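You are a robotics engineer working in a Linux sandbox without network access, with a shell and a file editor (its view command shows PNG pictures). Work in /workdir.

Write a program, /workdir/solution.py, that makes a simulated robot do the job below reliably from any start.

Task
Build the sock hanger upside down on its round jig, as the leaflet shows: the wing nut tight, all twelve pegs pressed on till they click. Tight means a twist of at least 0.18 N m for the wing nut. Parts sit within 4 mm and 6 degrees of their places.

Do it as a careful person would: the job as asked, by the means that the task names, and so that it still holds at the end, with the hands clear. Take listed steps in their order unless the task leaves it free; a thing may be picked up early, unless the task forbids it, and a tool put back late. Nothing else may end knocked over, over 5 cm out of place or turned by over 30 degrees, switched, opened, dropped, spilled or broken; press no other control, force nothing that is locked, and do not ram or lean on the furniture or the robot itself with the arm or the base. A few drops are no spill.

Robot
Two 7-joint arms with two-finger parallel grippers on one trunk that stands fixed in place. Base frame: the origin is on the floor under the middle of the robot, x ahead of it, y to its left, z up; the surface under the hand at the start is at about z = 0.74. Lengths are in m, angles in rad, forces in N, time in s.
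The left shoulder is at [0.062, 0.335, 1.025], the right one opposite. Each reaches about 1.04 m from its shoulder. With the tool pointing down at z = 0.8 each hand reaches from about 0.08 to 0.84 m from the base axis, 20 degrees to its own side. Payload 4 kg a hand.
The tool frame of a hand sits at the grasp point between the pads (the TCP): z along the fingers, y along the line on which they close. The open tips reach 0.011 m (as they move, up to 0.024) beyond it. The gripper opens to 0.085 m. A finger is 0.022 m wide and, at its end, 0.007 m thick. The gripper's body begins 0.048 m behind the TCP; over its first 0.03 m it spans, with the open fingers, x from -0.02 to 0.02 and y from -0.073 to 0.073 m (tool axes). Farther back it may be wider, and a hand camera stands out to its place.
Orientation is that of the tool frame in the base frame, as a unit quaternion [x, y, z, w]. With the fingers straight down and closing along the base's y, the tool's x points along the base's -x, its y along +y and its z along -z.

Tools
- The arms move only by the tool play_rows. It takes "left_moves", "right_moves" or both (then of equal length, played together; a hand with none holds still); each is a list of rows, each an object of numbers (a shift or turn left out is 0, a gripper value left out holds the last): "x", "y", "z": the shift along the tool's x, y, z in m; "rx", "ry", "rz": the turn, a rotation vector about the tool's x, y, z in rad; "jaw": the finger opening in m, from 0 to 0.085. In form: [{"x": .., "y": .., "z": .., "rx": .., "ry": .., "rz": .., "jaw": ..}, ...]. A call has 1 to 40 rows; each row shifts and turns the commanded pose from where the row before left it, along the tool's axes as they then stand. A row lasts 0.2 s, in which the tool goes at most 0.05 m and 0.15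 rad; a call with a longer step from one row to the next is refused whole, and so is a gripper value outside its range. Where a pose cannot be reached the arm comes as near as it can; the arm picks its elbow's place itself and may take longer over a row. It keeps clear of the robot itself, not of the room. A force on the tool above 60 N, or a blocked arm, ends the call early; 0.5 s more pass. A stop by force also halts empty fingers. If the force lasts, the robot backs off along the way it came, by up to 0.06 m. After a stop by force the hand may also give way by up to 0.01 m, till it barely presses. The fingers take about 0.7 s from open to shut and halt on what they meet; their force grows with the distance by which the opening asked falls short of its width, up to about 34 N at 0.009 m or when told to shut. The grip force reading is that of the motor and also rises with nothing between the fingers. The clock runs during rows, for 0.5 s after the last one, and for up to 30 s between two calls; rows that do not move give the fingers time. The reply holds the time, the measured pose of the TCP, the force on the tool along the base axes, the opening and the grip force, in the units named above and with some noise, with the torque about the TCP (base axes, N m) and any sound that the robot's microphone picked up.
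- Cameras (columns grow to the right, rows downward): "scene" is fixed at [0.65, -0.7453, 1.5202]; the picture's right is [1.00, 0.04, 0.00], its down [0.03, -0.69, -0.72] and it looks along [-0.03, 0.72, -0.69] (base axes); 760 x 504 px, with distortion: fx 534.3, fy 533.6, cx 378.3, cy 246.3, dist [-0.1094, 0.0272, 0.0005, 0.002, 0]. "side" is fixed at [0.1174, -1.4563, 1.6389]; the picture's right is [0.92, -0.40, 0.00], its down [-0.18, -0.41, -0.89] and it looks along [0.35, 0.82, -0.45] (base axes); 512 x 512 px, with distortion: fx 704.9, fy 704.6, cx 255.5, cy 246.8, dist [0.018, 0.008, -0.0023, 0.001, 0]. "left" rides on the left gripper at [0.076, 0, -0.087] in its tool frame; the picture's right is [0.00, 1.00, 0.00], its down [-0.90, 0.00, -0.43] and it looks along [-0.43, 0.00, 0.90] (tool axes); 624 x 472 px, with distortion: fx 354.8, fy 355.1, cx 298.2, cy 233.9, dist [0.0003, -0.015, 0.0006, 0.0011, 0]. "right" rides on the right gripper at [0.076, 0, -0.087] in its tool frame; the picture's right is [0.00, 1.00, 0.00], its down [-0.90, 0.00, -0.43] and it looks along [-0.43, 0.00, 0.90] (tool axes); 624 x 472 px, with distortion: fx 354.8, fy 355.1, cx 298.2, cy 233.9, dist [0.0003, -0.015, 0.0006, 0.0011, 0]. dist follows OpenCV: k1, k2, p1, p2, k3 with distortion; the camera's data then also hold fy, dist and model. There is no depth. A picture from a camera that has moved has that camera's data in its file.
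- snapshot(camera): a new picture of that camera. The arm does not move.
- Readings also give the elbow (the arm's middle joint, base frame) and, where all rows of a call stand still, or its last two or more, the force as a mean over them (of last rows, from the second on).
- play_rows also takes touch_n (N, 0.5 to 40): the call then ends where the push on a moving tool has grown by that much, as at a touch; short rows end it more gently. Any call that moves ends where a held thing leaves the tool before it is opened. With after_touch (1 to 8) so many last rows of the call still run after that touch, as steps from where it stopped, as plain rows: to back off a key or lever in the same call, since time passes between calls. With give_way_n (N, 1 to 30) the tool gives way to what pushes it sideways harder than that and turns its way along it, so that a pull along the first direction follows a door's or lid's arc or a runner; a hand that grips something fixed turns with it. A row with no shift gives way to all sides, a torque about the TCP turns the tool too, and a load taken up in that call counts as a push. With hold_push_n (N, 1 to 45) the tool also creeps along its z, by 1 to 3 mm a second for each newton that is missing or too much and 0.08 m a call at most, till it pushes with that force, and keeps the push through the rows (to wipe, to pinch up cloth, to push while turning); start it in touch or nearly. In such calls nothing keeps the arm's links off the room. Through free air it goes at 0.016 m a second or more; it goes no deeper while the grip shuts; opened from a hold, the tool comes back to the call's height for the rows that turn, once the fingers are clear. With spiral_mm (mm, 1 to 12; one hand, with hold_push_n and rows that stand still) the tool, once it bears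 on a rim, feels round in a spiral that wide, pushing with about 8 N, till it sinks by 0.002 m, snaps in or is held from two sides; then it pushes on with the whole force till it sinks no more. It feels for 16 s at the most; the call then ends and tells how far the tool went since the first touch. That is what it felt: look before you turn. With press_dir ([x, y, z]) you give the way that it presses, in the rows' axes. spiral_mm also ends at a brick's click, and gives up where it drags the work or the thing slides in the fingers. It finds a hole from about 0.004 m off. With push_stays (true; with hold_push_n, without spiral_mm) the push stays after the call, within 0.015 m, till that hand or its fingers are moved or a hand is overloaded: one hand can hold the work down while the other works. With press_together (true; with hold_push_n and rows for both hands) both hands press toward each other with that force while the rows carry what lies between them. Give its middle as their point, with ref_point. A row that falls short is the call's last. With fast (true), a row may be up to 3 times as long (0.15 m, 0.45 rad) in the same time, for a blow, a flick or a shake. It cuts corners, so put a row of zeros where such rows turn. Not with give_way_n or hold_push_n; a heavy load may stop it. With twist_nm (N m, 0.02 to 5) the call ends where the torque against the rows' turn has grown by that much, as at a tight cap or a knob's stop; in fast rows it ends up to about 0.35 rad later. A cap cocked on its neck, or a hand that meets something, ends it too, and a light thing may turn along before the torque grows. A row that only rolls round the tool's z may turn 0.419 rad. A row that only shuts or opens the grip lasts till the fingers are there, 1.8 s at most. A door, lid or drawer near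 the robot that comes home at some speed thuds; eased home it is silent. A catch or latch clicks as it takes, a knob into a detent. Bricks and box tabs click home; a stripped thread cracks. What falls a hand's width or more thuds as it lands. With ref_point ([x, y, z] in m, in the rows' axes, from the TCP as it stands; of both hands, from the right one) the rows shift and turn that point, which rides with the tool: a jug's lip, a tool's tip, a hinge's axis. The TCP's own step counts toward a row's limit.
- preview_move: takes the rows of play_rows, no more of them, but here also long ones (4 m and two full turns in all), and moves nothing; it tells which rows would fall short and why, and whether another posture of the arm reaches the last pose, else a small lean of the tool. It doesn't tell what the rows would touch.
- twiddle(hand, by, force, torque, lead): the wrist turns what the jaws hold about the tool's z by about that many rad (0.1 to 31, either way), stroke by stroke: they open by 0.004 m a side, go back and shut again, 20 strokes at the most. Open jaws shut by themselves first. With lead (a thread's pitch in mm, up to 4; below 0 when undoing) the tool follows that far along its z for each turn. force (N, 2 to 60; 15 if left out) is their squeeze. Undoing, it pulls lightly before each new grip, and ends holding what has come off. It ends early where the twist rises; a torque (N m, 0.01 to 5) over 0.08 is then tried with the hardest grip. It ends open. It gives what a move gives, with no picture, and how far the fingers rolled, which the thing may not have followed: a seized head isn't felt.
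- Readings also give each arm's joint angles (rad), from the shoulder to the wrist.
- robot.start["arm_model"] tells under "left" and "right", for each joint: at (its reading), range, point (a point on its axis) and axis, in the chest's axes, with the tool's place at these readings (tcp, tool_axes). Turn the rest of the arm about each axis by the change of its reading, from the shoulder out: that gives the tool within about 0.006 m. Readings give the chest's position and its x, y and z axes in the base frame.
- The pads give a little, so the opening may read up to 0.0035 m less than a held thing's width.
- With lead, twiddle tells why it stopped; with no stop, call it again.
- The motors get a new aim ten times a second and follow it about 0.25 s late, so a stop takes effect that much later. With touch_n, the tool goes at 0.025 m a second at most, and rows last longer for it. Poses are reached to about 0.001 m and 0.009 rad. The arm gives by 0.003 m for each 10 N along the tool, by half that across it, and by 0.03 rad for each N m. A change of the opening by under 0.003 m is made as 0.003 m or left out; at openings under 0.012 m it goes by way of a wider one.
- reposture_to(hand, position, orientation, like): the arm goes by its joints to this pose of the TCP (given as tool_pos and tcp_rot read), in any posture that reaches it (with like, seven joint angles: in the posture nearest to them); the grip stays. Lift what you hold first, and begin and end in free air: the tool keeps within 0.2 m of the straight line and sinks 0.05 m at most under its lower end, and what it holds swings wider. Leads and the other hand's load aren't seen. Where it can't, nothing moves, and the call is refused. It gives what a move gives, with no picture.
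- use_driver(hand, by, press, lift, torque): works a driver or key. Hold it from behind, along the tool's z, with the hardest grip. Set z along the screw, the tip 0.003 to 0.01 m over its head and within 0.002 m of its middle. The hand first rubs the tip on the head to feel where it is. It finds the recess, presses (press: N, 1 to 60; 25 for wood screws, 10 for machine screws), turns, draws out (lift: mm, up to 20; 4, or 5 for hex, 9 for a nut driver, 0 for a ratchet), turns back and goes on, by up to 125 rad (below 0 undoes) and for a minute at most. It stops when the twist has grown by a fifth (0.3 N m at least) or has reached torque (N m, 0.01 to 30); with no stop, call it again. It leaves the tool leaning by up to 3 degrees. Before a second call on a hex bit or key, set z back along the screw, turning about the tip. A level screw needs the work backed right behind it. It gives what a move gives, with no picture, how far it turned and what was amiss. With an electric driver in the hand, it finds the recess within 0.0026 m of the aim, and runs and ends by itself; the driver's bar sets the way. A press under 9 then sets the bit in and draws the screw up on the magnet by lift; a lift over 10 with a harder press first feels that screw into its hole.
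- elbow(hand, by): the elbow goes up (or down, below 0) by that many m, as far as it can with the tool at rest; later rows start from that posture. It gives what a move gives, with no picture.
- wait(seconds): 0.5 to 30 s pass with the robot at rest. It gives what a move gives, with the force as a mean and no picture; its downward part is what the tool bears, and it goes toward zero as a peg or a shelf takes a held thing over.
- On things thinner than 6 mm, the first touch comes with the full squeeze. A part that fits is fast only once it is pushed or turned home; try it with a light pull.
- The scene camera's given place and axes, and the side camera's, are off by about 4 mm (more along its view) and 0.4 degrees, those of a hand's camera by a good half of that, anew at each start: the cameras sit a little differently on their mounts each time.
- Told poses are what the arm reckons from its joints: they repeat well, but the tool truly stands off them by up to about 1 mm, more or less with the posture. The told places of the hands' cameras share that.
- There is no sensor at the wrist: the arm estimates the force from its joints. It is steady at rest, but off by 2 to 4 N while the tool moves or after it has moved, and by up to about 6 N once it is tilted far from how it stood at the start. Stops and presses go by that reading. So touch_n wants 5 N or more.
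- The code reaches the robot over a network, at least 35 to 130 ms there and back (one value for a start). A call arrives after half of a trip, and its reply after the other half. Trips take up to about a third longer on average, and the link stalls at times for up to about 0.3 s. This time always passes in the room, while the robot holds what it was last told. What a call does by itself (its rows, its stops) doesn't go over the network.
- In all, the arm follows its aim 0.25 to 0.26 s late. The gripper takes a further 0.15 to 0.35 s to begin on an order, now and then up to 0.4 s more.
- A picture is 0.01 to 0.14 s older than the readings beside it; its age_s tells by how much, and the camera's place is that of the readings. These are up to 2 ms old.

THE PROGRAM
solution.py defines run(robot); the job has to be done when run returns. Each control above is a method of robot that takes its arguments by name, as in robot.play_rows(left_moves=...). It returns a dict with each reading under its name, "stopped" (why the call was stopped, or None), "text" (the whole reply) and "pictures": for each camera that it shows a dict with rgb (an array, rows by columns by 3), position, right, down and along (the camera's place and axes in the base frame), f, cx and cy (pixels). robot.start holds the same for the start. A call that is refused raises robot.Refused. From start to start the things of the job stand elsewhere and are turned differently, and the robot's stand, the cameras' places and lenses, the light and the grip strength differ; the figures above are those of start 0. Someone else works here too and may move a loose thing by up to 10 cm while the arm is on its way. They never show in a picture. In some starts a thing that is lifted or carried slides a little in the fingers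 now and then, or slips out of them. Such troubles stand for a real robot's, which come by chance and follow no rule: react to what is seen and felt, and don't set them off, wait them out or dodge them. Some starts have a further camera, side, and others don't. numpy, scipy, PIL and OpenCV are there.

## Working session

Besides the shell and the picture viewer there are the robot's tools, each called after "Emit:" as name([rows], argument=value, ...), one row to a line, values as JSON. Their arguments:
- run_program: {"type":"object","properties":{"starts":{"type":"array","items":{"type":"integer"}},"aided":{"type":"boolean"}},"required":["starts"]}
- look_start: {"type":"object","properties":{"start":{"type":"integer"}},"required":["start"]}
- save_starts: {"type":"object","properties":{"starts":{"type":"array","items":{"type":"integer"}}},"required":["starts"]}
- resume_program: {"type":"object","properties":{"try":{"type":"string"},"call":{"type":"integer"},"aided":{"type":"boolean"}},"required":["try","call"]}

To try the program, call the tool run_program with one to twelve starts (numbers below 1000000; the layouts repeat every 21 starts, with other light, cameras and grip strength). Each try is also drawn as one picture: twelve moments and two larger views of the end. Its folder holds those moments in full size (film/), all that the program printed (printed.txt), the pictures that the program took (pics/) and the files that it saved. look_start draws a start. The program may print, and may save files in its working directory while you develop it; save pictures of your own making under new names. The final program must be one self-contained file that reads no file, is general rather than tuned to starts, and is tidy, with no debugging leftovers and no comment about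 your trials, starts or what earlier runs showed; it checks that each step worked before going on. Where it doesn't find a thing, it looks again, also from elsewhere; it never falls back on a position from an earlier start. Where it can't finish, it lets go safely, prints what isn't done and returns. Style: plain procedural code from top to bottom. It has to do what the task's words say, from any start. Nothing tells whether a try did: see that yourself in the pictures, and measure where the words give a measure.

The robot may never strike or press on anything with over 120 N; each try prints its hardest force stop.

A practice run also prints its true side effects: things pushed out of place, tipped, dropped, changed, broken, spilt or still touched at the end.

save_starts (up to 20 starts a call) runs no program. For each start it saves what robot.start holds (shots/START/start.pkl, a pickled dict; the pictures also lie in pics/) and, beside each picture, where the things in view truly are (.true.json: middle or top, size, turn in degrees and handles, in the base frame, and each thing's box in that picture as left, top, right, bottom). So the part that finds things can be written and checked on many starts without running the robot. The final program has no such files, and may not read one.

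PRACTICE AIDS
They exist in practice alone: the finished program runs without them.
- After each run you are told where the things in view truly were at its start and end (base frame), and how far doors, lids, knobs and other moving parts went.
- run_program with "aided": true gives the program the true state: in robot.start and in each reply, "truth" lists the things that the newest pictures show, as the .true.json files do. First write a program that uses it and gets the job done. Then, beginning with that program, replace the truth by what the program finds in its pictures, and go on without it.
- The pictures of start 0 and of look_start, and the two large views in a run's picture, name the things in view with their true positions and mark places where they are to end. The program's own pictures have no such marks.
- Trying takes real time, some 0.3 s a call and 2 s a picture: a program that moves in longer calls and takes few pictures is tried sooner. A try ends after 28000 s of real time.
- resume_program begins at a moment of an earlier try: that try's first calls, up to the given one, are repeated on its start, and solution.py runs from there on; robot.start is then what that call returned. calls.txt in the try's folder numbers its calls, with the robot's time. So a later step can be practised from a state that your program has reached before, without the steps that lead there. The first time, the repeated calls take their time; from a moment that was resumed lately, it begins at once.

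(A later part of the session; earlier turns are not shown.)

View /workdir/runs/027_start8/film.png

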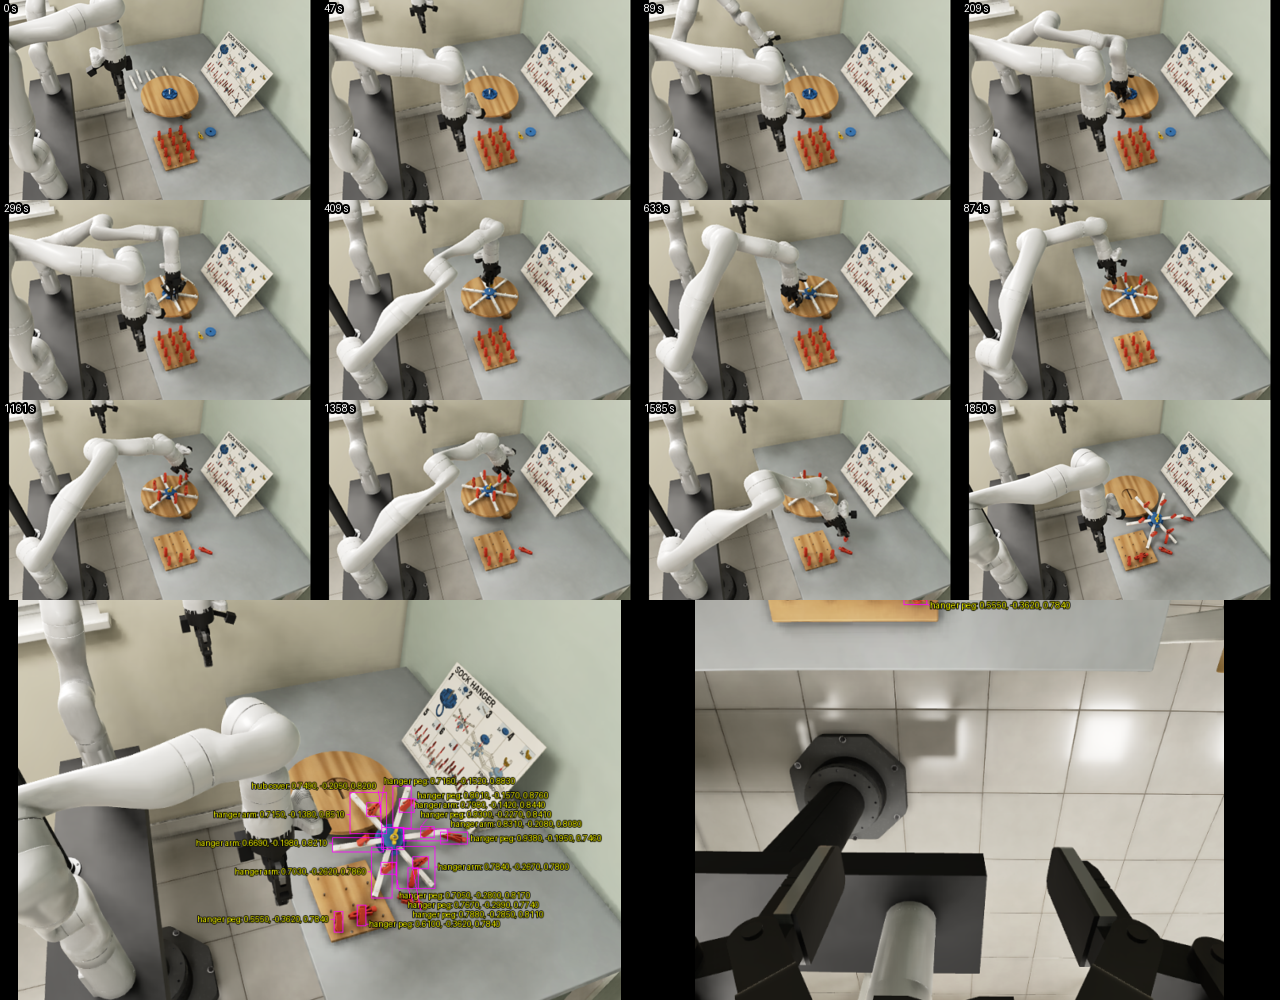

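```bash
cd /workdir; cat lg.py; python lg.py 027_start8 465 625 | cut -c1-200 | head -150
```

```text
# lg.py run from to [-f]: compact log
import sys,glob,re
f=glob.glob(f'/workdir/runs/{sys.argv[1]}/log.txt')[0]; a,b=int(sys.argv[2]),int(sys.argv[3])
for l in open(f):
    m=re.match(r'\s*(\d+) ',l)
    if not m or not a<=int(m.group(1))<=b: continue
    if '-f' in sys.argv and 'fit#' in l: continue
    l=re.sub(r' j7 \S+ t \S+ W\d+','',l); l=re.sub(r"[\[\]{}',]",'',l); l=re.sub(r' +',' ',l).strip()
    l=l.replace('play ','').replace('touch_n: ','T').replace('share ','s').replace('wing nut','nut').replace('-0. ','0 ').replace('. ',' ')
    if ' fit#' in l and '-d' not in sys.argv: l=re.sub(r' d .* s',' s',l)
    if '-m' not in sys.argv: l=re.sub(r' Mz \S+','',l)
    print(l[:230])
465 r 3 600.7 -42.1 933.5 -152.4 -15.4 0.1 F -0.4 0.3 0.8 w 27.5
465 > is_in_place right peg
466 hub v112 685.5 2 27.1 0.5 0.7 0.4 0.2 0.5 0.7 s 89187113
466 fit#145 v112 peg 611.3 -37.2 834.2 -151.9 -0.1 0.3 s0.97
466 in place True
466 > fill
466 > fetch right
466 > pick_up right peg
467 r 17 663.4 -347.7 861.6 -90.8 -32.1 -0.1 F 0.4 0.6 0.2 w 27.5
468 fit#146 v113 peg 665.3 -313.6 750.9 -90.4 0.1 0 s0.99
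469 r 3 665 -340 848.5 -90.7 -32.1 0 F -1.2 -0.2 0.9 w 27.5
470 r 3 664.7 -323.4 822.3 -90.2 -32.1 0 F -0.3 0.1 -0.5 w 27.5 T14
471 r 3 665.8 -321.4 819 -90.2 -32.1 0 F -0.6 0.2 -0.5 w 27.5
472 r 1 665.9 -321.4 819.4 -90.3 -31.6 -0.2 F -0.2 0.3 0.1 w 12.1
473 r 5 665.4 -321.8 837 -90.2 -32.1 0 F -0.4 0.4 -0.2 w 12.1
473 > press_on right peg
473 > line_up right peg
474 r 16 693.9 -321.1 888.1 -120.9 -27.9 -0.2 F 0.4 -0.2 -0.1 w 0.0 stopped in row 8 (right hand): the held thing left the tool; the commanded pose is now the measured one
474 > note_loss
474 > let_go right
475 r 1 694.2 -320.8 888.2 -120.8 -27.9 -0.2 F 0.4 0.0 0.0 w 28.1
476 r 3 686.6 -333 914.9 -120.8 -27.9 -0.2 F -0.1 1.1 -0.9 w 28.1
476 lined False
476 > fetch right
476 > hunt right peg
477 r 8 697.1 -437.9 918.8 -139.2 -21.9 -25 F 0.0 0.1 0.9 w 85.1
479 r 9 679.6 -333.6 953 -139.5 -5 -0.1 F 0.8 -0.2 0.7 w 85.1
481 r 9 578.7 -301.1 918.6 -139.1 -21.8 25.4 F -0.1 -0.6 0.0 w 85.1
482 scan v114 peg True missing 0 W1350
483 r 12 715 -446.5 918.2 -141.1 -21.9 -25.1 F 1.1 0.1 1.0 w 85.1
485 r 9 730.8 -355.7 953.4 -141.2 -4.9 0 F 0.1 0.2 1.1 w 85.1
487 r 9 631.7 -318.5 919.2 -141.3 -21.9 25 F -0.1 -1.0 0.4 w 85.1
488 scan v117 peg True missing 0 W1410
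488 loose (p 611 -314 751 -91 0.92) (p 556 -314 751 90 0.9) (p 556 -362 751 -90 0.94) (p 611 -362 751 91 0.94) (p 666 -362 751 -91 0.93) (p/90 746 -343 741 44 0.75)
488 > pick_up right peg
489 r 19 610.6 -347.3 860.5 -90.5 -32.2 0.2 F 0.2 0.2 0.4 w 28.1
490 fit#147 v120 peg 610.4 -313.7 750.8 -90.7 0.1 0 s0.87
491 r 3 610 -340 849 -90.7 -32.2 0.1 F 0.1 0.3 1.8 w 28.1
492 r 3 610.2 -323.6 822.4 -90.7 -31.8 -0.1 F 0.4 0.4 1.6 w 28.1 T14
493 r 3 610.1 -321.6 819.3 -90.7 -32.2 0.1 F 0.5 0.9 1.6 w 28.1
494 r 1 610.3 -321.5 819.7 -90.9 -32.1 0.2 F 0.7 0.9 1.6 w 12.1
495 r 5 610.2 -321.6 836.4 -91.1 -32.2 0 F 0.4 0.1 0.5 w 12.1
495 > press_on right peg
495 > line_up right peg
496 r 16 725.6 -321.3 901.9 -152.3 -32.1 0 F 0.4 -0.6 0.2 w 12.1
497 r 14 800.7 62 977.9 -152.7 -31.9 0 F 0.3 -0.3 -0.8 w 12.1
498 fit#148 v121 peg held 808.1 65.6 909.5 -152.6 0 0 s0.91
498 hub v121 685.7 1.9 27.2 0.5 0.7 0.4 0.4 0.5 0.7 s 70008000
499 r 8 799.5 60.7 916.2 -152.7 -31.9 0 F 0.7 -0.4 -0.2 w 12.1
500 fit#149 v122 peg held 807 64.6 848 -152.6 0.2 -0.1 s0.94
500 hub v122 685.5 1.7 27.3 0.5 0.7 0.4 0.5 0.5 0.7 s 00008000
501 r 4 799.7 61.8 915.4 -152 -31.5 0.4 F 0.3 -0.4 0.3 w 12.1
502 fit#150 v123 peg held 806.8 65.1 847.1 -152.1 -0.2 0.2 s0.92
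502 hub v123 685.5 1.4 27.2 0.5 0.7 0.4 0.5 0.5 0.7 s 00008000
502 lined True 0 13 0.3
503 r 6 799.6 61.7 912.9 -152 -31.8 0.4 F -2.4 -1.6 9.8 w 12.1
504 r 4 799.6 61.8 912.5 -152.1 -32 0.4 F -3.8 -2.4 13.3 w 12.1
505 r 4 800.3 62.3 911.1 -151.9 -32.2 0.5 F -4.4 -3.0 16.5 w 12.1
506 r 4 800.2 62.3 911.4 -152.3 -32.2 0.4 F 0.4 -0.2 0.5 w 12.1
506 pressed 1.3 8.8 0.6 8.5
507 r 4 799.5 60.8 912.4 -151.9 -31.8 0.1 F 0.0 -0.3 -1.7 w 12.1
508 r 5 799.8 61.4 911.1 -152 -32.2 0.1 F -1.2 -2.0 6.5 w 12.1
509 r 4 799.8 61.3 911 -152.1 -32.5 0 F -1.9 -1.9 10.6 w 12.1
510 r 4 799.9 61.5 911 -152 -32.6 0 F -3.2 -2.6 14.4 w 12.1
511 r 4 799.8 61.7 911.5 -152.1 -32.4 -0.1 F 0.6 -0.6 -0.7 w 12.1
511 pressed 1.1 9 0.7 8.5
512 r 4 800.9 61.2 913.7 -152.4 -31.7 0 F -0.4 -1.4 -1.9 w 12.1
513 r 5 800.7 62 911.3 -152.5 -32 0 F -2.0 -2.8 6.6 w 12.1
514 r 4 800.7 62.1 911.3 -152.4 -32.2 0 F -3.9 -3.8 11.0 w 12.1
515 r 4 801.1 62.5 911.1 -152.5 -32.3 0.1 F -4.9 -4.5 15.0 w 12.1
516 r 4 801.1 63 911.5 -152.4 -32.2 0.2 F 0.4 -1.7 -0.1 w 12.1
516 pressed 2.6 8.9 0.5 8.5
517 r 4 800.1 60.7 913.6 -152.5 -32.3 0 F 1.0 -0.8 -1.2 w 12.1
518 r 5 800.8 61 911.3 -152.4 -32.2 0 F -1.1 -1.6 6.3 w 12.1
519 r 4 801.1 61.1 911.2 -152.5 -32.6 -0.1 F -2.1 -1.5 10.2 w 12.1
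520 r 4 800.9 61.2 911.1 -152.4 -32.7 0 F -2.9 -2.5 14.5 w 12.1
521 r 4 800.9 60.7 911.5 -151.9 -32.6 0 F 1.3 -0.3 0.1 w 12.1
521 pressed 1.9 9 0.9 8.6
522 r 4 799.3 62.6 914 -152.1 -31.7 0.4 F 0.9 -0.1 -1.6 w 12.1
523 r 5 799.7 63 911.5 -152.1 -31.9 0.4 F -1.1 -1.0 6.7 w 12.1
524 r 4 799.9 62.9 911.4 -152.1 -32.2 0.4 F -2.3 -1.3 10.7 w 12.1
525 r 4 800.6 63.2 911.2 -152.1 -32.4 0.3 F -3.3 -1.9 14.7 w 12.1
526 r 4 800.7 63 911.5 -152.3 -32.3 0.1 F 0.3 0.6 0.3 w 12.1
526 pressed 2.4 8.9 0.5 8.7
527 r 4 799.4 60.8 914.2 -152.1 -32 0.2 F 2.9 1.9 -1.8 w 12.1
528 r 5 799.3 60.7 911.3 -152.3 -32.1 0.2 F 0.1 -0.3 6.8 w 12.1
529 r 4 799.3 60.8 911.3 -152.2 -32.2 0.2 F -1.7 -1.2 11.2 w 12.1
530 r 4 799.5 60.9 911 -152.2 -32.4 0.2 F -2.7 -2.2 15.4 w 12.1
531 r 4 798.9 60.6 911.3 -152.2 -32.2 0.2 F 3.5 0.6 0.6 w 12.1
531 pressed 0.7 8.7 0.5 8.5
532 r 4 800.4 62.1 912.3 -152.2 -31.5 0.2 F -0.5 -1.2 -1.9 w 12.1
533 r 5 801.1 62.1 911.2 -152.2 -31.9 0.2 F -1.4 -1.8 4.7 w 12.1
534 r 4 801.2 62 911.1 -152.2 -32 0.3 F -3.0 -2.3 8.9 w 12.1
535 r 4 801.3 62 911.1 -152.3 -32.1 0.2 F -4.7 -2.9 13.3 w 12.1
536 r 4 801.5 61.7 911.6 -152.3 -32 0.1 F -1.7 -0.5 -1.6 w 12.1
536 pressed 2 9 0.3 8.5
537 r 4 800.5 61.9 914.2 -152.2 -32.2 0.2 F -0.2 -0.3 -2.2 w 12.1
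538 r 5 800.3 61.5 911.2 -152.2 -32.6 0.3 F -1.3 -1.4 6.6 w 12.1
539 r 4 800.4 61.7 911.2 -152 -32.7 0.4 F -2.8 -2.3 10.9 w 12.1
540 r 4 800.6 61.8 911.1 -152.2 -33 0.2 F -4.3 -2.8 14.7 w 12.1
541 r 4 801 62.1 910.4 -152.2 -33.2 0.2 F -5.1 -3.1 18.5 w 12.1
542 r 4 802.5 62.9 909.6 -152.1 -33.5 0.3 F -3.6 -3.2 21.3 w 12.1
543 r 5 801.8 62.7 909.8 -152 -32.9 0.4 F 0.4 -1.4 0.2 w 12.1
543 pressed 3.8 7.4 1.2 7.2
543 > line_up right peg
544 r 4 799.6 60.8 935.4 -152.4 -32.2 -0.2 F -0.4 -1.4 -1.2 w 12.1
545 fit#151 v124 peg held 805.9 63.9 866.4 -152.2 0.3 -0.2 s0.37
545 fit#152 v124 peg held 803.2 62.7 868 -152.1 -4.2 -0.3 s0.88
545 fit#153 v124 peg held 803.3 62.6 868.1 -152.1 -4.2 -0.2 s0.89
545 fit#154 v124 peg held 797.4 59.6 871.3 -152.1 -12.6 -0.3 s0.73
545 fit#155 v124 peg held 802.2 62.1 867.2 -152.1 -9 -0.2 s0.37
545 fit#156 v124 peg held 818.6 70.8 868.8 -152.3 10.5 -0.3 s0.80
545 fit#157 v124 peg held 803.2 62.7 868.1 -152.2 -4.2 -0.3 s0.89
545 hub v124 682.7 0.5 27.3 0.5 0.7 0.4 0.4 0.5 0.7 s 00005000
546 r 5 796.7 60.5 915 -152.4 -36.4 -0.1 F 3.2 0.1 -0.1 w 12.1
547 fit#158 v125 peg held 804.8 64.2 848 -152.2 0.1 -0.1 s0.89
547 hub v125 683 0 27.3 0.5 0.7 0.4 0.6 0.5 0.7 s 00008000
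548 r 4 796.6 60.3 914.9 -152.4 -36.4 -0.1 F 3.2 -0.1 0.0 w 12.1
549 fit#159 v126 peg held 804.7 64.1 847.9 -152.1 0 0 s0.90
549 hub v126 683.1 -0.1 27.3 0.5 0.7 0.4 0.7 0.5 0.7 s 00008000
549 lined True 0.6 13.8 0.2
550 r 6 796.8 60.5 910.6 -152.2 -36.7 0.1 F 0.3 -2.4 8.5 w 12.1
551 r 4 796.8 60.7 910.5 -152.1 -36.8 0.1 F -1.3 -3.2 12.8 w 12.1
552 r 4 797.1 60.9 910.1 -152.2 -37 0 F -2.9 -4.3 16.9 w 12.1
553 r 4 796 61.4 909.9 -152.1 -36.7 0.2 F 1.5 -1.1 1.9 w 12.1
553 pressed 1.5 8.9 0.4 9.2
554 r 4 796.3 59.5 911.2 -151.7 -36.5 0.2 F 3.2 0.4 0.3 w 12.1
555 r 5 796.4 59.5 910.2 -151.6 -36.8 0.3 F 0.1 -1.1 8.3 w 12.1
556 r 4 796.4 59.5 910.1 -151.6 -36.9 0.4 F -1.5 -2.0 12.7 w 12.1
557 r 4 796.5 59.6 910 -151.6 -37 0.2 F -3.3 -2.9 17.3 w 12.1
558 r 4 796.1 59.2 910.3 -151.7 -37 0 F 2.4 0.3 1.8 w 12.1
558 pressed 0.4 9.4 0.7 9.1
559 r 4 797.4 60.4 913.7 -152.3 -36.2 -0.1 F -1.3 -1.2 -1.2 w 12.1
560 r 6 797.7 60.3 910.1 -152.1 -36.8 0.1 F -2.7 -1.9 7.9 w 12.1
561 r 4 797.8 60.4 910.1 -152.2 -37 0 F -3.9 -2.0 12.0 w 12.1
562 r 4 798 60.4 910 -152.2 -37.1 -0.1 F -5.8 -3.1 16.3 w 12.1
563 r 4 797.8 60.4 910.3 -152.1 -37.1 0.1 F -0.3 -0.5 1.5 w 12.1
563 pressed 2.4 9.4 0.7 9.1
564 r 4 796.7 58.9 911.2 -152.2 -36.5 0 F 0.0 0.3 0.5 w 12.1
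565 r 5 797.5 59.1 910.3 -152.2 -36.7 0.1 F -3.1 -1.4 8.8 w 12.1
566 r 4 797.3 59 910.2 -152.1 -37.1 0.1 F -3.1 -1.4 12.0 w 12.1
567 r 4 797.6 59.2 910.1 -152.1 -37.3 0.1 F -4.9 -2.4 16.3 w 12.1
568 r 4 797.7 59.2 910.4 -152.1 -37.2 0.1 F -0.6 -0.1 1.6 w 12.1
568 pressed 2.2 9.5 0.8 9.2
569 r 4 796 60.4 912.2 -152 -36.6 0.2 F -0.2 -0.5 -1.0 w 12.1
570 r 5 795.7 61 910.2 -152.1 -37 0 F -2.8 -1.0 8.4 w 12.1
571 r 4 796.1 61.2 910.1 -152.1 -37.2 0.1 F -4.1 -1.8 12.5 w 12.1
572 r 4 796.3 61.8 910.1 -151.9 -37.5 0.2 F -4.9 -2.8 16.7 w 12.1
573 r 4 795.6 62.3 910.3 -151.5 -37.5 0.2 F 0.0 1.0 0.8 w 12.1
573 pressed 3.1 9.4 1.2 9.2
```

```bash
cd /workdir; python lg.py 027_start35 350 420 | cut -c1-150; python lg.py 027_start35 495 590 | grep -v "^[0-9]* r 4" | cut -c1-150
```

```text
350 fit#128 v87 peg 610.1 -217.4 752.1 -89.6 0 0.1 s0.77
351 r 3 610.9 -238.7 852 -89.6 -25.2 0 F 0.9 0.4 -1.7 w 27.6
352 r 3 609.6 -224.7 825.1 -89.7 -24.7 -0.2 F -0.1 0.2 -0.8 w 27.6 T14
353 r 3 610.8 -223.6 820.4 -89.1 -25.2 0.1 F -0.3 0.6 -0.6 w 27.6
354 r 1 610.8 -223.6 820.4 -89.1 -25.2 0.1 F -0.3 0.5 -0.6 w 11.9
355 r 5 609.6 -223.3 839.1 -89.5 -24.6 0.4 F -0.4 0.8 -2.0 w 11.9
355 > press_on right peg
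355 > line_up right peg
356 r 8 724.7 -261.6 903 -91.7 -25.2 0 F 0.4 1.1 -1.5 w 11.9
357 r 13 688.6 76.8 949.1 -91.7 -25.3 0 F 0.6 -0.5 -3.3 w 11.9
358 fit#129 v88 peg held 688.5 82.5 880.4 -91.7 0.2 0 s0.88
358 hub v88 685.4 -1.9 27.3 0.8 1.3 0.6 0.8 -0.1 0.4 s 99009905
359 r 6 688.4 76 916.4 -91.8 -24.7 -0.3 F 0.5 2.1 -2.8 w 11.9
360 fit#130 v89 peg held 688.2 81.9 847.8 -91.7 -0.1 -0.2 s0.68
360 hub v89 685.3 -2.2 27.8 0.2 1.3 0.6 0.4 -0.7 0.4 s 09009705
360 lined True 0.3 13.3 0.3
361 r 6 688.4 76.6 911 -91.8 -25 -0.2 F -1.1 -0.3 7.9 w 11.9
362 r 4 688.7 76.6 909.6 -91.9 -25.1 -0.2 F -2.2 -1.4 12.6 w 11.9
363 r 4 688.9 76.7 908.9 -91.9 -25.1 -0.2 F -3.6 -2.4 17.9 w 11.9
364 r 4 688.9 76.9 904.6 -91.7 -25.3 0.1 F -3.0 -1.9 17.8 w 11.9 heard: snap
365 r 4 689 76.9 904.7 -91.8 -25.3 0.1 F 0.1 1.6 1.4 w 11.9
365 pressed 1.5 1.6 0.4 1.5 heard: snap
365 > let_go right
366 r 1 689 76.9 903.5 -92.1 -25.2 0.1 F -0.7 1.4 -1.5 w 28.0
367 r 3 688.6 64.2 931.6 -92.1 -25.4 0.1 F -0.1 1.5 -2.9 w 28.0
367 > is_in_place right peg
368 hub v90 685.4 -1.9 27.4 0.2 0.9 -0.3 0.6 -0.1 0.4 s 89419904
368 fit#131 v90 peg 689 82.6 834.5 -91.9 0.2 -0.2 s0.93
368 in place True
368 > fetch right
368 > pick_up right peg
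369 r 14 557.1 -246.2 864.5 -89.1 -25.3 0 F -1.6 1.0 -2.4 w 28.0
370 fit#132 v91 peg 555.5 -217.7 752.1 -88.7 0 0.1 s0.71
371 r 3 555.5 -238.9 853 -88.7 -24.8 0.1 F 0.7 0.0 -2.1 w 28.0
372 r 3 555.6 -225.9 824.3 -88.7 -24.8 0.1 F 0.8 -0.8 -1.6 w 27.6 T14
373 r 3 555.8 -223 820.8 -88.6 -24.9 0.1 F 0.5 -1.0 -2.7 w 28.0
374 r 1 555.8 -223.1 820.8 -88.5 -25.3 0.3 F 0.0 -0.6 -3.1 w 11.9
375 r 5 555.5 -223.6 838.7 -88.9 -25.2 -0.4 F -0.4 -0.1 -4.1 w 11.9
375 > press_on right peg
375 > line_up right peg
376 r 26 725.6 -261.8 905.8 147.5 -25.2 0.3 F 0.5 -0.6 -2.1 w 11.9
377 r 9 751.8 -44.5 936.4 146.8 -25.3 -0.1 F 2.3 0.0 -0.1 w 11.9
378 fit#133 v92 peg held 757.5 -48.2 868.2 147 0.8 -0.2 s0.98
378 hub v92 684.9 -1.5 26.9 0.2 0.9 0.9 1.6 -0.1 0.4 s 80099086
379 r 5 752 -44 916.5 147.8 -24.4 0 F 3.4 -0.7 0.6 w 11.9
380 fit#134 v93 peg held 756.8 -47 847.9 148 0.3 -0.2 s1.00
380 hub v93 684.7 -1.6 26.9 0.2 0.9 1.1 1.8 -0.1 0.6 s 00099075
381 r 4 752 -43.9 916.5 147.8 -24.3 0 F 5.0 -1.4 2.2 w 11.9
382 fit#135 v94 peg held 756.7 -47 847.6 148 0.3 -0.1 s0.96
382 hub v94 684.6 -1.5 26.7 0.2 0.9 1.3 2.1 -0.1 0.9 s 70099064
383 r 4 752.2 -44.1 916.6 147.9 -23.9 0.1 F 6.3 -1.9 2.0 w 11.9
384 fit#136 v95 peg held 756.6 -47.2 847.6 148 0 -0.1 s0.96
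384 hub v95 684.7 -1.5 26.6 0.2 0.9 1.2 2.2 -0.1 1 s 10099076
384 lined True 0.8 13.1 0.2
385 r 6 751.9 -43.8 914.6 147.7 -24.2 -0.2 F 2.7 -2.5 13.1 w 11.9
386 r 4 751.9 -43.8 912.9 147.7 -24.2 -0.2 F 2.1 -2.9 16.6 w 11.9
387 r 4 752 -43.7 912.9 147.8 -24.1 -0.1 F 4.5 -1.0 2.1 w 11.9
387 pressed 1.1 9.2 0.4 9.2
388 r 4 751.3 -43.4 913.9 147.3 -24.4 0.3 F 7.5 -1.2 0.2 w 11.9
389 r 5 751 -43.3 913.2 147.3 -24.7 0.2 F 4.7 -2.1 9.9 w 11.9
390 r 4 750.8 -43.1 913.1 147.3 -24.8 0.1 F 3.2 -2.7 15.3 w 11.9
391 r 4 750.5 -43.1 913.4 147.2 -24.9 0.1 F 7.1 -1.5 0.7 w 11.9
391 pressed 0.3 9.7 1.1 9.4
392 r 4 751.5 -43.9 914 147.8 -23.8 0.4 F 4.6 -1.1 -0.3 w 11.9
393 r 5 751.5 -43.6 913.1 147.8 -24 0.2 F 0.9 -1.8 11.1 w 11.9
394 r 4 751.5 -43.4 913.1 147.8 -24 0.2 F -0.5 -2.3 15.2 w 11.9
395 r 4 751.5 -43.6 913.3 148 -23.8 0 F 3.8 -0.6 0.3 w 11.9
395 pressed 0.6 9.5 0.4 9.3
396 r 4 751 -44.1 914 147.9 -23.8 -0.3 F 4.7 0.3 -0.8 w 11.9
397 r 5 750.7 -44.5 913.4 147.9 -24 -0.1 F 1.6 -0.8 10.4 w 11.9
398 r 4 750.6 -44.3 913.3 147.9 -24.1 -0.2 F 0.1 -1.4 15.8 w 11.9
399 r 4 750.4 -44.5 913.8 147.5 -24 0.3 F 4.1 0.7 1.0 w 11.9
399 pressed 1.2 10 0.3 9.6
400 r 4 750.4 -43.1 914.5 147.9 -24 -0.1 F 2.8 0.6 -0.9 w 11.9
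401 r 5 750.6 -42.4 913.4 147.9 -23.9 -0.3 F 0.1 1.3 9.0 w 11.9
402 r 4 750.6 -42.3 913.4 147.8 -24.2 -0.4 F -1.6 0.6 14.3 w 11.9
403 r 4 750.9 -42.1 914.2 148 -23.8 0 F 0.7 1.6 -0.8 w 11.9
403 pressed 2.1 10.4 0.4 9.7
404 r 4 749.6 -43.6 915.5 147.4 -24.2 -0.3 F 2.8 0.7 -1.5 w 11.9
405 r 5 749.8 -43.2 913.4 147.5 -24.5 -0.4 F -0.4 -1.2 10.8 w 11.9
406 r 4 749.8 -42.9 913.4 147.5 -24.5 -0.4 F -1.7 -1.8 14.8 w 11.9
407 r 4 749.7 -42.4 913.6 147.5 -24.7 -0.3 F 2.4 0.4 0.2 w 11.9
407 pressed 1.6 9.9 0.8 9.7
408 r 4 751.8 -44.6 914 147.6 -23.3 -0.2 F -0.8 2.6 -1.7 w 11.9
409 r 5 752.8 -44.6 913.7 147.6 -23.7 0 F -2.6 1.5 8.9 w 11.9
410 r 4 752.9 -44.6 913.7 147.6 -23.9 -0.2 F -3.9 1.1 14.0 w 11.9
411 r 4 753.1 -44.3 913.9 147.7 -23.7 0 F -0.9 1.5 -1.2 w 11.9
411 pressed 1.6 10.1 0.3 9.9
412 r 4 752.1 -44.5 914.7 147.8 -24.4 0.3 F -0.3 3.0 -3.8 w 11.9
413 r 5 751.9 -44 913.8 147.8 -24.8 0.2 F -3.0 1.4 7.0 w 11.9
414 r 4 751.9 -44.3 913.7 147.2 -24.8 -0.2 F -3.4 1.8 11.8 w 11.9
415 r 4 752.3 -44.2 913 147.2 -25 -0.2 F -4.5 1.6 16.0 w 11.9
416 r 4 753.4 -44.5 912.4 147 -25.1 -0.4 F -5.2 1.0 20.7 w 11.9
417 r 4 754.2 -44.6 908 147 -25.4 -0.5 F -4.8 -0.1 21.8 w 11.9 heard: snap
418 r 5 753.7 -44.8 908.4 147 -25.7 -0.7 F -0.5 1.7 -1.9 w 11.9
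418 pressed 4.9 4.8 1.9 4.4 heard: snap
418 > let_go right
419 r 1 754.3 -45 909.1 147 -25.7 -0.7 F 1.2 0.3 0.0 w 28.0
420 r 3 743.4 -38 936.5 147 -25.7 -0.7 F 0.1 0.2 -1.2 w 28.0
420 > is_in_place right peg
495 r 8 798.2 63.6 916.8 -149.6 -31.3 -0.1 F -1.1 1.0 0.5 w 11.9
496 fit#154 v113 peg held 806.1 68.3 848.8 -149.7 1.2 0 s0.79
496 hub v113 685.2 -2.3 30.3 -0.1 0.7 -3.7 0.6 -0.5 -0.9 s 00008000
498 fit#155 v114 peg held 802.2 67.5 847.1 -149.1 -0.6 0.1 s0.92
498 hub v114 684.6 -2.7 30.3 -0.1 0.7 -3.7 0.6 -0.5 -0.9 s 00009000
498 lined True 0 12.6 0.6
499 r 6 795.9 64 913.6 -149.1 -30.2 0 F -3.8 -0.2 9.9 w 11.9
502 pressed 1.1 9.3 0.2 9.2
504 r 5 794.6 62.9 912.2 -149.3 -31 -0.5 F -1.6 1.0 5.4 w 11.9
507 pressed 0.3 9.4 0.8 9.3
509 r 5 796.8 64 912.1 -149.1 -30.9 -0.3 F -3.9 -1.4 5.9 w 11.9
512 pressed 2.4 9.3 0.7 9.1
514 r 5 796.6 62.6 912.5 -148.8 -30.5 -0.1 F -4.2 -0.6 6.3 w 11.9
517 pressed 1 9.7 0.5 9.5
519 r 5 795.6 64.7 912.4 -149.1 -30.8 0.3 F -2.4 -1.3 6.1 w 11.9
522 pressed 2.3 9.5 0.9 9.4
524 r 5 794.9 63 912.3 -149.2 -31.1 -0.5 F -1.2 0.0 6.6 w 11.9
526 pressed 0.2 9.7 0.6 9.4
528 r 5 795.6 64.3 912.5 -148.9 -30.3 0.2 F -2.9 -1.4 6.7 w 11.9
531 pressed 2.3 9.8 0.5 9.5
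533 r 5 796 63.9 912.4 -149.3 -31.1 -0.2 F -1.0 0.5 5.3 w 11.9
538 r 5 797.7 65.2 911.4 -149.1 -32.1 -0.1 F 0.8 1.7 -1.4 w 11.9
538 pressed 4.8 8.6 1.6 8.4
538 > line_up right peg
540 fit#156 v115 peg held 802.7 67.5 868.2 -149 0 0.1 s0.78
540 hub v115 684.8 -2.9 30.3 -0.1 0.7 -3.7 0.7 -0.5 -0.9 s 00004000
541 r 5 796.3 63.4 916.8 -149.1 -31 0 F 2.6 2.3 -0.4 w 11.9
542 fit#157 v116 peg held 804.1 68.1 848.6 -148.8 0.3 0.1 s0.72
542 hub v116 685 -3.2 30.2 -0.1 0.7 -3.7 0.7 -0.5 -0.9 s 00008000
544 fit#158 v117 peg held 803.8 68.1 847.8 -148.7 0.4 -0.2 s0.72
544 hub v117 684.9 -3.2 30.2 -0.1 0.7 -3.7 0.7 -0.5 -0.9 s 00008000
546 fit#159 v118 peg held 803.9 68.2 849.3 -149 0.3 -0.1 s0.74
546 hub v118 684.9 -3.1 30.2 -0.1 0.7 -3.7 0.7 -0.5 -0.9 s 00008000
548 fit#160 v119 peg held 803.5 67.8 848.9 -148.9 0.2 0 s0.73
548 hub v119 685 -3.3 30.2 -0.1 0.7 -3.7 0.7 -0.5 -0.9 s 00008000
550 fit#161 v120 peg held 801.9 66.4 847.5 -149.5 -0.3 0 s0.80
550 hub v120 683.9 -3.9 30.1 -0.1 0.7 -3.7 0.7 -0.5 -0.9 s 00009000
550 lined True 0.5 13 0.4
551 r 6 795.2 62 912.5 -150.1 -30.9 0 F 3.2 4.4 8.7 w 11.9
554 pressed 0.4 9.3 0.4 9.4
556 r 5 794 61.1 912.5 -149.5 -31.2 0.1 F 2.3 4.7 10.1 w 11.9
558 pressed 0.9 9.5 0.6 9.3
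560 r 5 794.7 61.2 912.7 -149.8 -30.6 0.2 F -0.4 3.4 9.6 w 11.9
563 pressed 0.8 9.4 0.2 9.3
565 r 5 794.7 61.2 912.4 -149.6 -31.1 0.1 F -2.3 3.0 8.4 w 11.9
568 pressed 1.5 8.8 0.5 8.7
570 r 5 793.6 62.7 911.9 -149.6 -31 0.2 F -2.0 1.6 7.4 w 11.9
573 pressed 1.6 9.2 0.2 8.7
575 r 5 793.3 61.5 911.8 -149.7 -31.7 -0.2 F 1.0 3.9 5.9 w 11.9
578 pressed 1 9.4 1.2 8.7
580 r 5 795.8 62.4 912 -149.5 -30.9 0.3 F -2.8 -0.3 7.0 w 11.9
583 pressed 1.6 9.1 0.4 8.9
585 r 5 795.3 61.9 912.1 -149.7 -31.4 -0.1 F -4.0 -0.2 5.1 w 11.9
```

```bash
cd /workdir; python lg.py 027_start8 584 650 | cut -c1-150
```

```text
584 r 4 796.1 59.8 911.7 -152.1 -36.9 0 F 0.5 0.7 -0.4 w 12.1
585 r 5 797.6 60.6 910 -152.2 -37.2 0 F -2.1 -0.9 7.9 w 12.1
586 r 4 797.7 60.7 909.9 -152 -37.4 0.1 F -2.8 -1.9 11.8 w 12.1
587 r 4 797.8 60.8 909.9 -152.1 -37.5 0.1 F -5.0 -3.1 16.2 w 12.1
588 r 4 798.5 61.1 909.4 -152.1 -37.8 0 F -4.8 -2.7 18.8 w 12.1
589 r 4 799.6 61.8 908.6 -152.1 -38.4 0 F -4.5 -2.6 22.1 w 12.1
590 r 5 800 61.7 908.9 -152.1 -38 -0.1 F -1.1 0.0 0.3 w 12.1
590 pressed 5.9 8.1 1.6 7.9
590 > give_back right
590 > put_down right peg
591 r 14 754.6 -298.7 976.2 -152.2 -36.5 0.2 F 0.0 -1.5 0.1 w 12.1
592 r 6 755.7 -299.3 822.7 -152.2 -36.5 0.2 F 1.2 -0.2 1.1 w 12.1
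593 r 3 755.5 -299.9 811.3 -151.5 -36.6 0.2 F -0.9 -0.7 7.3 w 12.1 T14
593 > let_go right
594 r 1 755.3 -300 811.3 -151.6 -36.4 0.1 F 1.5 -0.6 0.8 w 27.5
595 r 3 739.2 -308.5 830.2 -151.7 -36.5 0.2 F 0.7 -0.1 0.1 w 27.5
595 > fetch right
595 > pick_up right peg
596 r 8 733.1 -311.1 850.7 -152.5 -32.2 -0.4 F 0.2 -0.8 0.5 w 27.5
597 fit#160 v127 peg 759.9 -297 740.6 -150.6 0 0 s0.96
598 r 3 737.5 -309.8 838.8 -150.4 -31.9 0.1 F 0.0 -0.4 0.2 w 27.5
599 r 3 750.8 -301.9 811.7 -150.4 -31.9 0.1 F -0.3 -0.3 1.3 w 27.5 T14
600 r 3 753.2 -300.6 809 -150.4 -31.9 0.1 F -0.5 -0.4 0.8 w 27.5
601 r 1 753.2 -300.6 809.1 -150.4 -31.9 0.1 F -0.6 -0.4 0.8 w 12.1
602 r 5 753.3 -301 827.4 -150.9 -32.1 -0.2 F 0.0 0.1 0.6 w 12.1
602 > press_on right peg
602 > line_up right peg
603 r 4 754 -301.6 843.8 -151.9 -32.3 -0.1 F 0.3 -0.4 -0.6 w 12.1
604 r 15 798.2 60.7 976.8 -151.9 -31.9 0.1 F 1.4 -0.1 -0.8 w 12.1
605 fit#161 v128 peg held 805.7 63.9 908.6 -151.9 0.4 0.2 s0.93
605 hub v128 683.2 -2.2 25.6 0.5 0.7 0.4 -0.2 0.5 0.7 s 40002000
606 r 8 799.8 53.5 915.5 -154.9 -31.1 -0.2 F 0.1 -2.1 0.0 w 12.1
607 fit#162 v129 peg held 806.5 56.3 847.3 -154.7 -0.3 -0.1 s0.62
607 hub v129 683.2 -2.2 25.6 0.5 0.7 0.4 -0.2 0.5 0.7 s 00001000
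608 r 4 799.9 53.5 915.8 -154.7 -31.5 0.2 F 0.0 -2.0 -0.1 w 12.1
609 fit#163 v130 peg held 806.9 56.3 847.7 -154.7 0.2 0.2 s0.57
609 hub v130 683.2 -2.2 25.6 0.5 0.7 0.4 -0.2 0.5 0.7 s 00000000
609 lined True 0.2 13.6 0.3
610 r 6 800.1 53.6 901.9 -154.7 -31.5 0.2 F -0.3 -1.0 0.1 w 12.1
611 r 4 800.4 53.3 896.8 -154.7 -31.5 0.2 F -0.3 -1.4 0.2 w 12.1
612 r 3 800.2 53.2 896 -154.7 -31.5 0.2 F -0.3 -1.4 0.0 w 12.1
612 pressed 0.4 -6.4 0.3 -5.6
612 > line_up right peg
613 r 4 800.7 53.8 935.9 -154.9 -31.5 -0.2 F 0.0 -0.9 1.0 w 12.1
614 fit#164 v131 peg held 807.8 57.4 867.9 -154.7 0.2 -0.2 s0.81
614 hub v131 683.2 -2.2 25.6 0.5 0.7 0.4 -0.2 0.5 0.7 s 00000000
615 r 5 800 53 915.2 -154.8 -31.2 0.2 F -0.2 -0.7 1.1 w 12.1
616 fit#165 v132 peg held 806.9 55.8 846.9 -154.7 -0.1 0.2 s0.57
616 hub v132 683.2 -2.2 25.6 0.5 0.7 0.4 -0.2 0.5 0.7 s 00000000
617 r 4 800.4 53.9 915 -154.8 -31.2 0.2 F -0.6 -0.7 0.7 w 12.1
618 fit#166 v133 peg held 807.3 56.9 847.1 -154.7 -0.1 0.2 s0.59
618 hub v133 683.2 -2.2 25.6 0.5 0.7 0.4 -0.2 0.5 0.7 s 00000000
618 lined True 0.5 13 0.2
619 r 6 800.1 53.7 902.4 -154.8 -31.2 0.2 F -0.1 -0.7 1.4 w 12.1
620 r 4 800.3 53.7 897.3 -154.8 -31.2 0.2 F 0.0 -0.4 1.6 w 12.1
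621 r 3 798.8 53.3 897.8 -154.8 -31.2 0.2 F 0.5 -0.7 1.4 w 12.1
621 pressed 1.7 -4.5 0.4 -5.0
621 > give_back right
621 > put_down right peg
622 r 21 760.6 -290.5 976.5 115.4 -31.1 0.3 F 0.4 -1.1 0.2 w 12.1
623 r 6 760.8 -290.7 824.1 114.9 -31.3 -0.3 F 0.3 0.3 0.7 w 12.1
624 r 3 760.6 -290.7 809 114.9 -31.3 -0.3 F 0.3 -0.6 5.0 w 12.1 T14
624 > let_go right
625 r 1 760.6 -290.6 806.9 114.9 -31.3 -0.3 F 0.9 -0.3 1.3 w 27.5
626 r 3 753.4 -276.7 832.6 114.9 -31.3 -0.3 F 1.2 -0.6 0.3 w 27.5
626 > fetch right
626 > pick_up right peg
627 r 8 748.5 -266.8 851.2 114.8 -31.9 0 F 0.7 -0.7 -0.1 w 27.5
628 fit#167 v134 peg 763.7 -297.2 740.6 115 0 0 s0.99
629 r 3 753.3 -272.2 838.3 115 -32.3 0.2 F 0.3 -0.6 1.5 w 27.5
630 r 3 759.7 -288.7 812 115.3 -31.9 -0.2 F -0.4 0.1 1.3 w 27.5 T14
631 r 3 760.3 -289.9 809.3 114.8 -31.9 -0.1 F 0.2 -0.4 1.1 w 27.5
632 r 1 760.4 -289.9 809.4 114.8 -31.9 -0.1 F 0.2 -0.4 1.1 w 12.1
633 r 5 760.6 -290.8 826.9 115.2 -31.9 0.4 F 0.7 -0.3 1.0 w 12.1
633 > press_on right peg
633 > line_up right peg
634 r 20 759.9 -290.6 846.1 -154.6 -32.1 0.1 F 1.1 -1.6 -0.1 w 12.1
635 r 14 800.4 53.6 977.6 -154.6 -32.1 0.1 F 0.7 -0.5 -0.1 w 12.1
636 fit#168 v135 peg held 807.6 56.4 908.9 -154.7 0.3 0.2 s0.87
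636 hub v135 683.3 -3.4 24.5 0.5 0.7 0.4 -0.7 0.5 0.7 s 40000000
637 r 8 801.7 49.2 916.4 -156.2 -31.7 -0.3 F -0.5 -0.9 0.8 w 12.1
638 fit#169 v136 peg held 808.5 52.2 847.6 -156.2 0.1 -0.1 s0.64
638 hub v136 683.3 -3.4 24.5 0.5 0.7 0.4 -0.7 0.5 0.7 s 00000000
638 lined True 0.3 13.5 0.2
639 r 6 801.9 49.4 902.5 -156.2 -31.6 -0.3 F 0.4 -0.8 1.4 w 12.1
640 r 4 801.7 49 897.5 -156.2 -31.6 -0.3 F 0.4 -0.7 0.8 w 12.1
641 r 3 801.5 49.1 896.4 -156.2 -31.6 -0.3 F 0.5 -0.8 0.8 w 12.1
641 pressed 0.5 -6.6 0.2 -5.5
641 > line_up right peg
642 r 4 802 49 936.7 -155.9 -31.5 0.2 F 0.2 0.6 0.5 w 12.1
643 fit#170 v137 peg held 809.1 51.9 868.3 -156.2 0 0.2 s0.68
643 hub v137 683.3 -3.4 24.5 0.5 0.7 0.4 -0.7 0.5 0.7 s 00000000
644 r 5 801.6 48.4 915.8 -156.2 -31.7 -0.3 F -0.3 0.1 -0.2 w 12.1
645 fit#171 v138 peg held 808.7 51.5 847 -156.2 0.3 -0.1 s0.61
645 hub v138 683.3 -3.4 24.5 0.5 0.7 0.4 -0.7 0.5 0.7 s 00000000
645 lined True 0.5 12.9 0.3
646 r 6 801.4 48.8 903.1 -156.2 -31.7 -0.3 F -0.6 -0.2 -0.8 w 12.1
647 r 4 801.7 48.9 898 -156.2 -31.7 -0.3 F -0.4 -0.3 -0.5 w 12.1
648 r 3 801.7 48.9 898.1 -156.2 -31.7 -0.3 F -0.4 -0.3 -0.4 w 12.1
648 pressed 0.2 -4.8 0.3 -4.9
648 > give_back right
648 > put_down right peg
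649 r 21 758.3 -290.9 979.8 113.9 -31.8 0.1 F 1.6 -0.7 0.2 w 12.1
650 r 6 760.5 -291.3 823.8 113.7 -31.5 -0.1 F 0.6 -1.3 1.2 w 12.1
```

```bash
cd /workdir; cat mv.py; python lg.py 027_start8 880 972 | grep -v "^[0-9]* r 4" | cut -c1-170 | head -90
```

```text
# mv.py size run:fit|run:vN ... multi-run overlays
exec(open('/workdir/off.py').read())
size=int(sys.argv[1]); ims=[]; C={}
for a in sys.argv[2:]:
    r,a=a.split(':'); T=C.get(r) or C.setdefault(r,trace(r+'/../'+r if 0 else r) if 0 else unp(f'/workdir/runs/{r}/trace.pkl'))
    if a[0]=='v': im=overlay(tview(T,int(a[1:])),[],size=size,whole=True)
    else:
        F=[T['fits'][int(i)] for i in a.split('+')]
        im=overlay(tview(T,F[0]['views'][0]),[(f['part'],f['out'],f['others']) for f in F],size=size,pad=35)
    im=np.ascontiguousarray(im); cv2.putText(im,r[-2:]+':'+a,(4,14),0,0.5,(255,255,255),1); ims.append(im)
sheet(ims,min(len(ims),max(1,1900//size)),'/workdir/tmp/a.png')
880 r 20 763.5 -292.2 845.5 -160.2 -32.2 0.1 F 0.8 -1.5 1.5 w 12.1
881 r 14 807.7 40.8 971.2 -160.3 -32 -0.1 F -0.1 -0.6 -0.3 w 12.1
882 fit#223 v190 peg held 814.9 43.4 902.9 -160.1 0.3 -0.2 s0.90
882 hub v190 686.7 -4.4 20.6 0.5 0.7 0.4 -3.3 0.5 0.7 s 50000000
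883 r 7 809.8 35.8 915.7 -162.7 -31.5 0.5 F 0.3 -1.4 1.4 w 12.1
884 fit#224 v191 peg held 816.8 37.3 847.4 -162.8 0.1 0.3 s0.54
884 hub v191 686.7 -4.4 20.6 0.5 0.7 0.4 -3.3 0.5 0.7 s 00000000
884 lined True 0.3 13.3 0.3
885 r 6 809.6 35 902.5 -162.7 -31.5 0.5 F 0.6 -0.9 1.4 w 12.1
887 r 3 809.7 35.4 898.2 -162.7 -31.5 0.5 F 0.5 -1.0 1.1 w 12.1
887 pressed 0.9 -4.5 0.4 -4.5
887 > line_up right peg
889 fit#225 v192 peg held 817 37.3 867.3 -162.7 0 0 s0.56
889 hub v192 686.7 -4.4 20.6 0.5 0.7 0.4 -3.3 0.5 0.7 s 00000000
890 r 5 810.5 35.4 916.3 -162.9 -31.4 0 F 0.3 0.5 -0.1 w 12.1
891 fit#226 v193 peg held 817.5 37.3 848 -162.8 0 0 s0.56
891 hub v193 686.7 -4.4 20.6 0.5 0.7 0.4 -3.3 0.5 0.7 s 00000000
891 lined True 0.4 13.9 0.1
892 r 6 810.2 35 901.6 -162.9 -31.4 0 F 0.3 -0.4 0.6 w 12.1
894 r 3 810.5 35.3 895.8 -162.9 -31.4 0 F -0.3 -0.7 0.6 w 12.1
894 pressed 0.2 -6.7 0.2 -5.7
894 > give_back right
894 > put_down right peg
895 r 12 763.3 -306.3 938.9 -117.9 -31.3 -0.3 F 0.0 -0.6 1.3 w 12.1
896 r 5 764.3 -304.9 823.8 -117.7 -31.4 0.1 F 0.3 -0.4 0.8 w 12.1
897 r 3 763.8 -305.8 809.2 -118 -31.8 0.1 F 1.1 -0.2 2.4 w 12.1 T14
897 > let_go right
898 r 1 763.2 -304.7 807.6 -118 -31.8 0 F 0.1 -0.2 0.5 w 27.5
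899 r 3 756.3 -318.7 833.5 -118 -31.8 0.1 F -0.2 -0.1 0.2 w 27.5
899 > fetch right
899 > pick_up right peg
900 r 8 750.8 -329.8 850.8 -118.2 -31.7 -0.4 F -0.6 -0.3 1.0 w 27.5
901 fit#227 v194 peg 766.6 -299.8 740.6 -117.4 0 0 s0.99
902 r 3 754.6 -323.7 838.9 -117.4 -32.3 0.1 F 0.4 -0.3 1.4 w 27.5
903 r 3 761.4 -308.3 811.5 -117.3 -31.8 0.2 F 0.2 -0.4 1.6 w 27.5 T14
904 r 3 764.1 -306.6 809 -117.7 -32.2 -0.5 F 0.3 -0.4 1.1 w 27.5
905 r 1 764 -306.7 808.9 -117.7 -32.2 -0.5 F 0.4 -0.4 1.0 w 12.1
906 r 5 762.8 -306.1 827.2 -117.3 -31.8 0.4 F 0.5 -0.8 0.0 w 12.1
906 > press_on right peg
906 > line_up right peg
907 r 12 762.6 -306.6 845.1 -162.5 -32 -0.2 F -0.2 -1.2 0.0 w 12.1
908 r 14 801.1 -38.2 937.1 -162.9 -31.8 -0.3 F -0.1 -0.5 0.7 w 0.0 stopped in row 11 (right hand): the held thing left the tool; the commanded pose is now the measured on
908 > note_loss
908 > let_go right
909 r 1 801.1 -38.3 937.3 -163.1 -31.9 -0.2 F 0.2 -0.5 0.6 w 28.1
910 r 3 786 -43.4 963 -163.1 -32.1 -0.3 F 0.0 -1.5 0.5 w 28.1
910 lined False
910 > fetch right
910 > hunt right peg
911 r 17 707.1 -129.7 926.7 -118.6 -22 -25 F -0.3 1.5 0.9 w 85.1
913 r 9 728.6 -85 953.3 -118.2 -4.7 0 F 0.2 0.4 0.0 w 85.1
915 r 9 720.4 -68.3 926.9 -118.8 -21.9 25.1 F 0.0 -1.6 1.7 w 85.1
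916 scan v195 peg True missing -2 W2778
917 r 12 701.9 -151.9 926.6 -117.4 -21.8 -25.3 F -1.1 0.7 0.5 w 85.1
919 r 9 667.8 -98.2 954 -117.4 -5.2 0.2 F -0.1 0.2 0.2 w 85.1
921 r 9 601.8 -99.9 927.2 -117 -21.9 25 F -0.5 -0.7 1.4 w 85.1
922 scan v198 peg True missing -1 W2808
923 r 15 736.1 -275.1 919 -131.3 -21.9 -24.8 F 0.0 0.6 1.2 w 85.1
925 r 10 765.2 -228.9 953.6 -131.3 -5.1 0.1 F -0.7 0.0 0.7 w 85.1
927 r 9 822.1 -190.1 917.9 -131.6 -22 25 F -0.2 -0.2 0.7 w 85.1
928 scan v201 peg True missing -1 W2835
928 loose (p 556 -314 751 90 0.9) (p 556 -362 751 -90 0.94) (p 611 -362 751 91 0.94) (p 666 -362 751 -91 0.93) (p/90 746 -343 741 44 0.75) (p 756 -30 837 148 0.83) (p/91 
928 > pick_up right peg
929 r 13 746.3 -60.7 947.5 -107.4 -29.8 0 F 0.3 -0.7 0.5 w 30.1
930 fit#228 v204 peg 755.9 -28.8 837.3 147.2 -1 -1.9 s0.97
931 r 3 747.6 -53.5 934 -107.9 -30.2 -0.1 F 0.2 0.3 0.5 w 30.1
932 r 3 752.9 -38.6 908 -107.9 -29.8 -0.1 F 0.3 -0.2 1.8 w 30.1 T14
933 r 3 753.4 -37.6 904.6 -107.9 -29.8 -0.1 F -0.1 -0.3 1.7 w 30.1
934 r 1 753.4 -37.5 904.7 -107.9 -29.8 -0.1 F 0.1 -0.2 1.9 w 18.7
935 r 5 753 -36.3 920.7 -107.7 -30 0 F -2.9 -0.2 -1.4 w 16.4
935 > put_down right peg
936 r 11 765.5 -307.3 978.7 -106.9 -28 1.2 F -0.6 -1.2 -1.7 w 16.4
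937 r 6 767 -307 849.3 -107 -29.4 1.4 F -3.0 -3.5 33.0 w 16.7
938 r 3 769.1 -311.9 844.3 -107.3 -29.1 1.2 F -2.0 0.1 1.9 w 17.3 T14 stopped in row 1 (right hand): the force on the tool changed by as much as was asked; the commanded 
938 > let_go right
939 r 1 769.4 -312.3 844.2 -107 -29.2 1.7 F -0.5 0.2 -0.3 w 29.5
940 r 3 764.8 -326.2 870.4 -107 -29.3 1.8 F 0.1 0.8 0.9 w 29.5
940 > pick_up right peg
941 r 26 737.4 -280.9 851.1 147.8 -31.7 0.3 F 0.9 0.0 0.1 w 29.5
942 fit#229 v205 peg 767.4 -298.8 740.6 150.8 0 0 s0.15
942 > note_loss peg
942 > hunt right peg
942 loose (p 556 -314 751 90 0.9) (p 556 -362 751 -90 0.94) (p 611 -362 751 91 0.94) (p 666 -362 751 -91 0.93) (p/90 746 -343 741 44 0.75) (p/91 939 -195 741 -128 0.84)
942 > pick_up right peg
943 r 17 555.2 -278.9 860.6 90.2 -32.1 0 F 0.0 -0.6 2.3 w 29.5
944 fit#230 v206 peg 555.3 -314 750.9 89.7 0 0 s0.98
945 r 3 555.5 -287.3 848.4 89.7 -32.1 -0.2 F 0.6 -0.4 1.9 w 29.5
946 r 3 555.4 -303.9 822.5 89.9 -32 0.5 F 0.0 -1.2 1.6 w 29.5 T14
947 r 3 555.5 -307 819.6 89.5 -31.7 -0.2 F -0.2 -1.1 0.9 w 29.5
948 r 1 555.4 -306.9 819.5 89.5 -31.7 -0.2 F -0.1 -1.0 1.0 w 12.1
```

```bash
cd /workdir; python mv.py 630 027_start8:v121 027_start8:v123 027_start8:v128 027_start35:v95 027_start35:v114 027_start35:v120
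```

```text
(no output)
```

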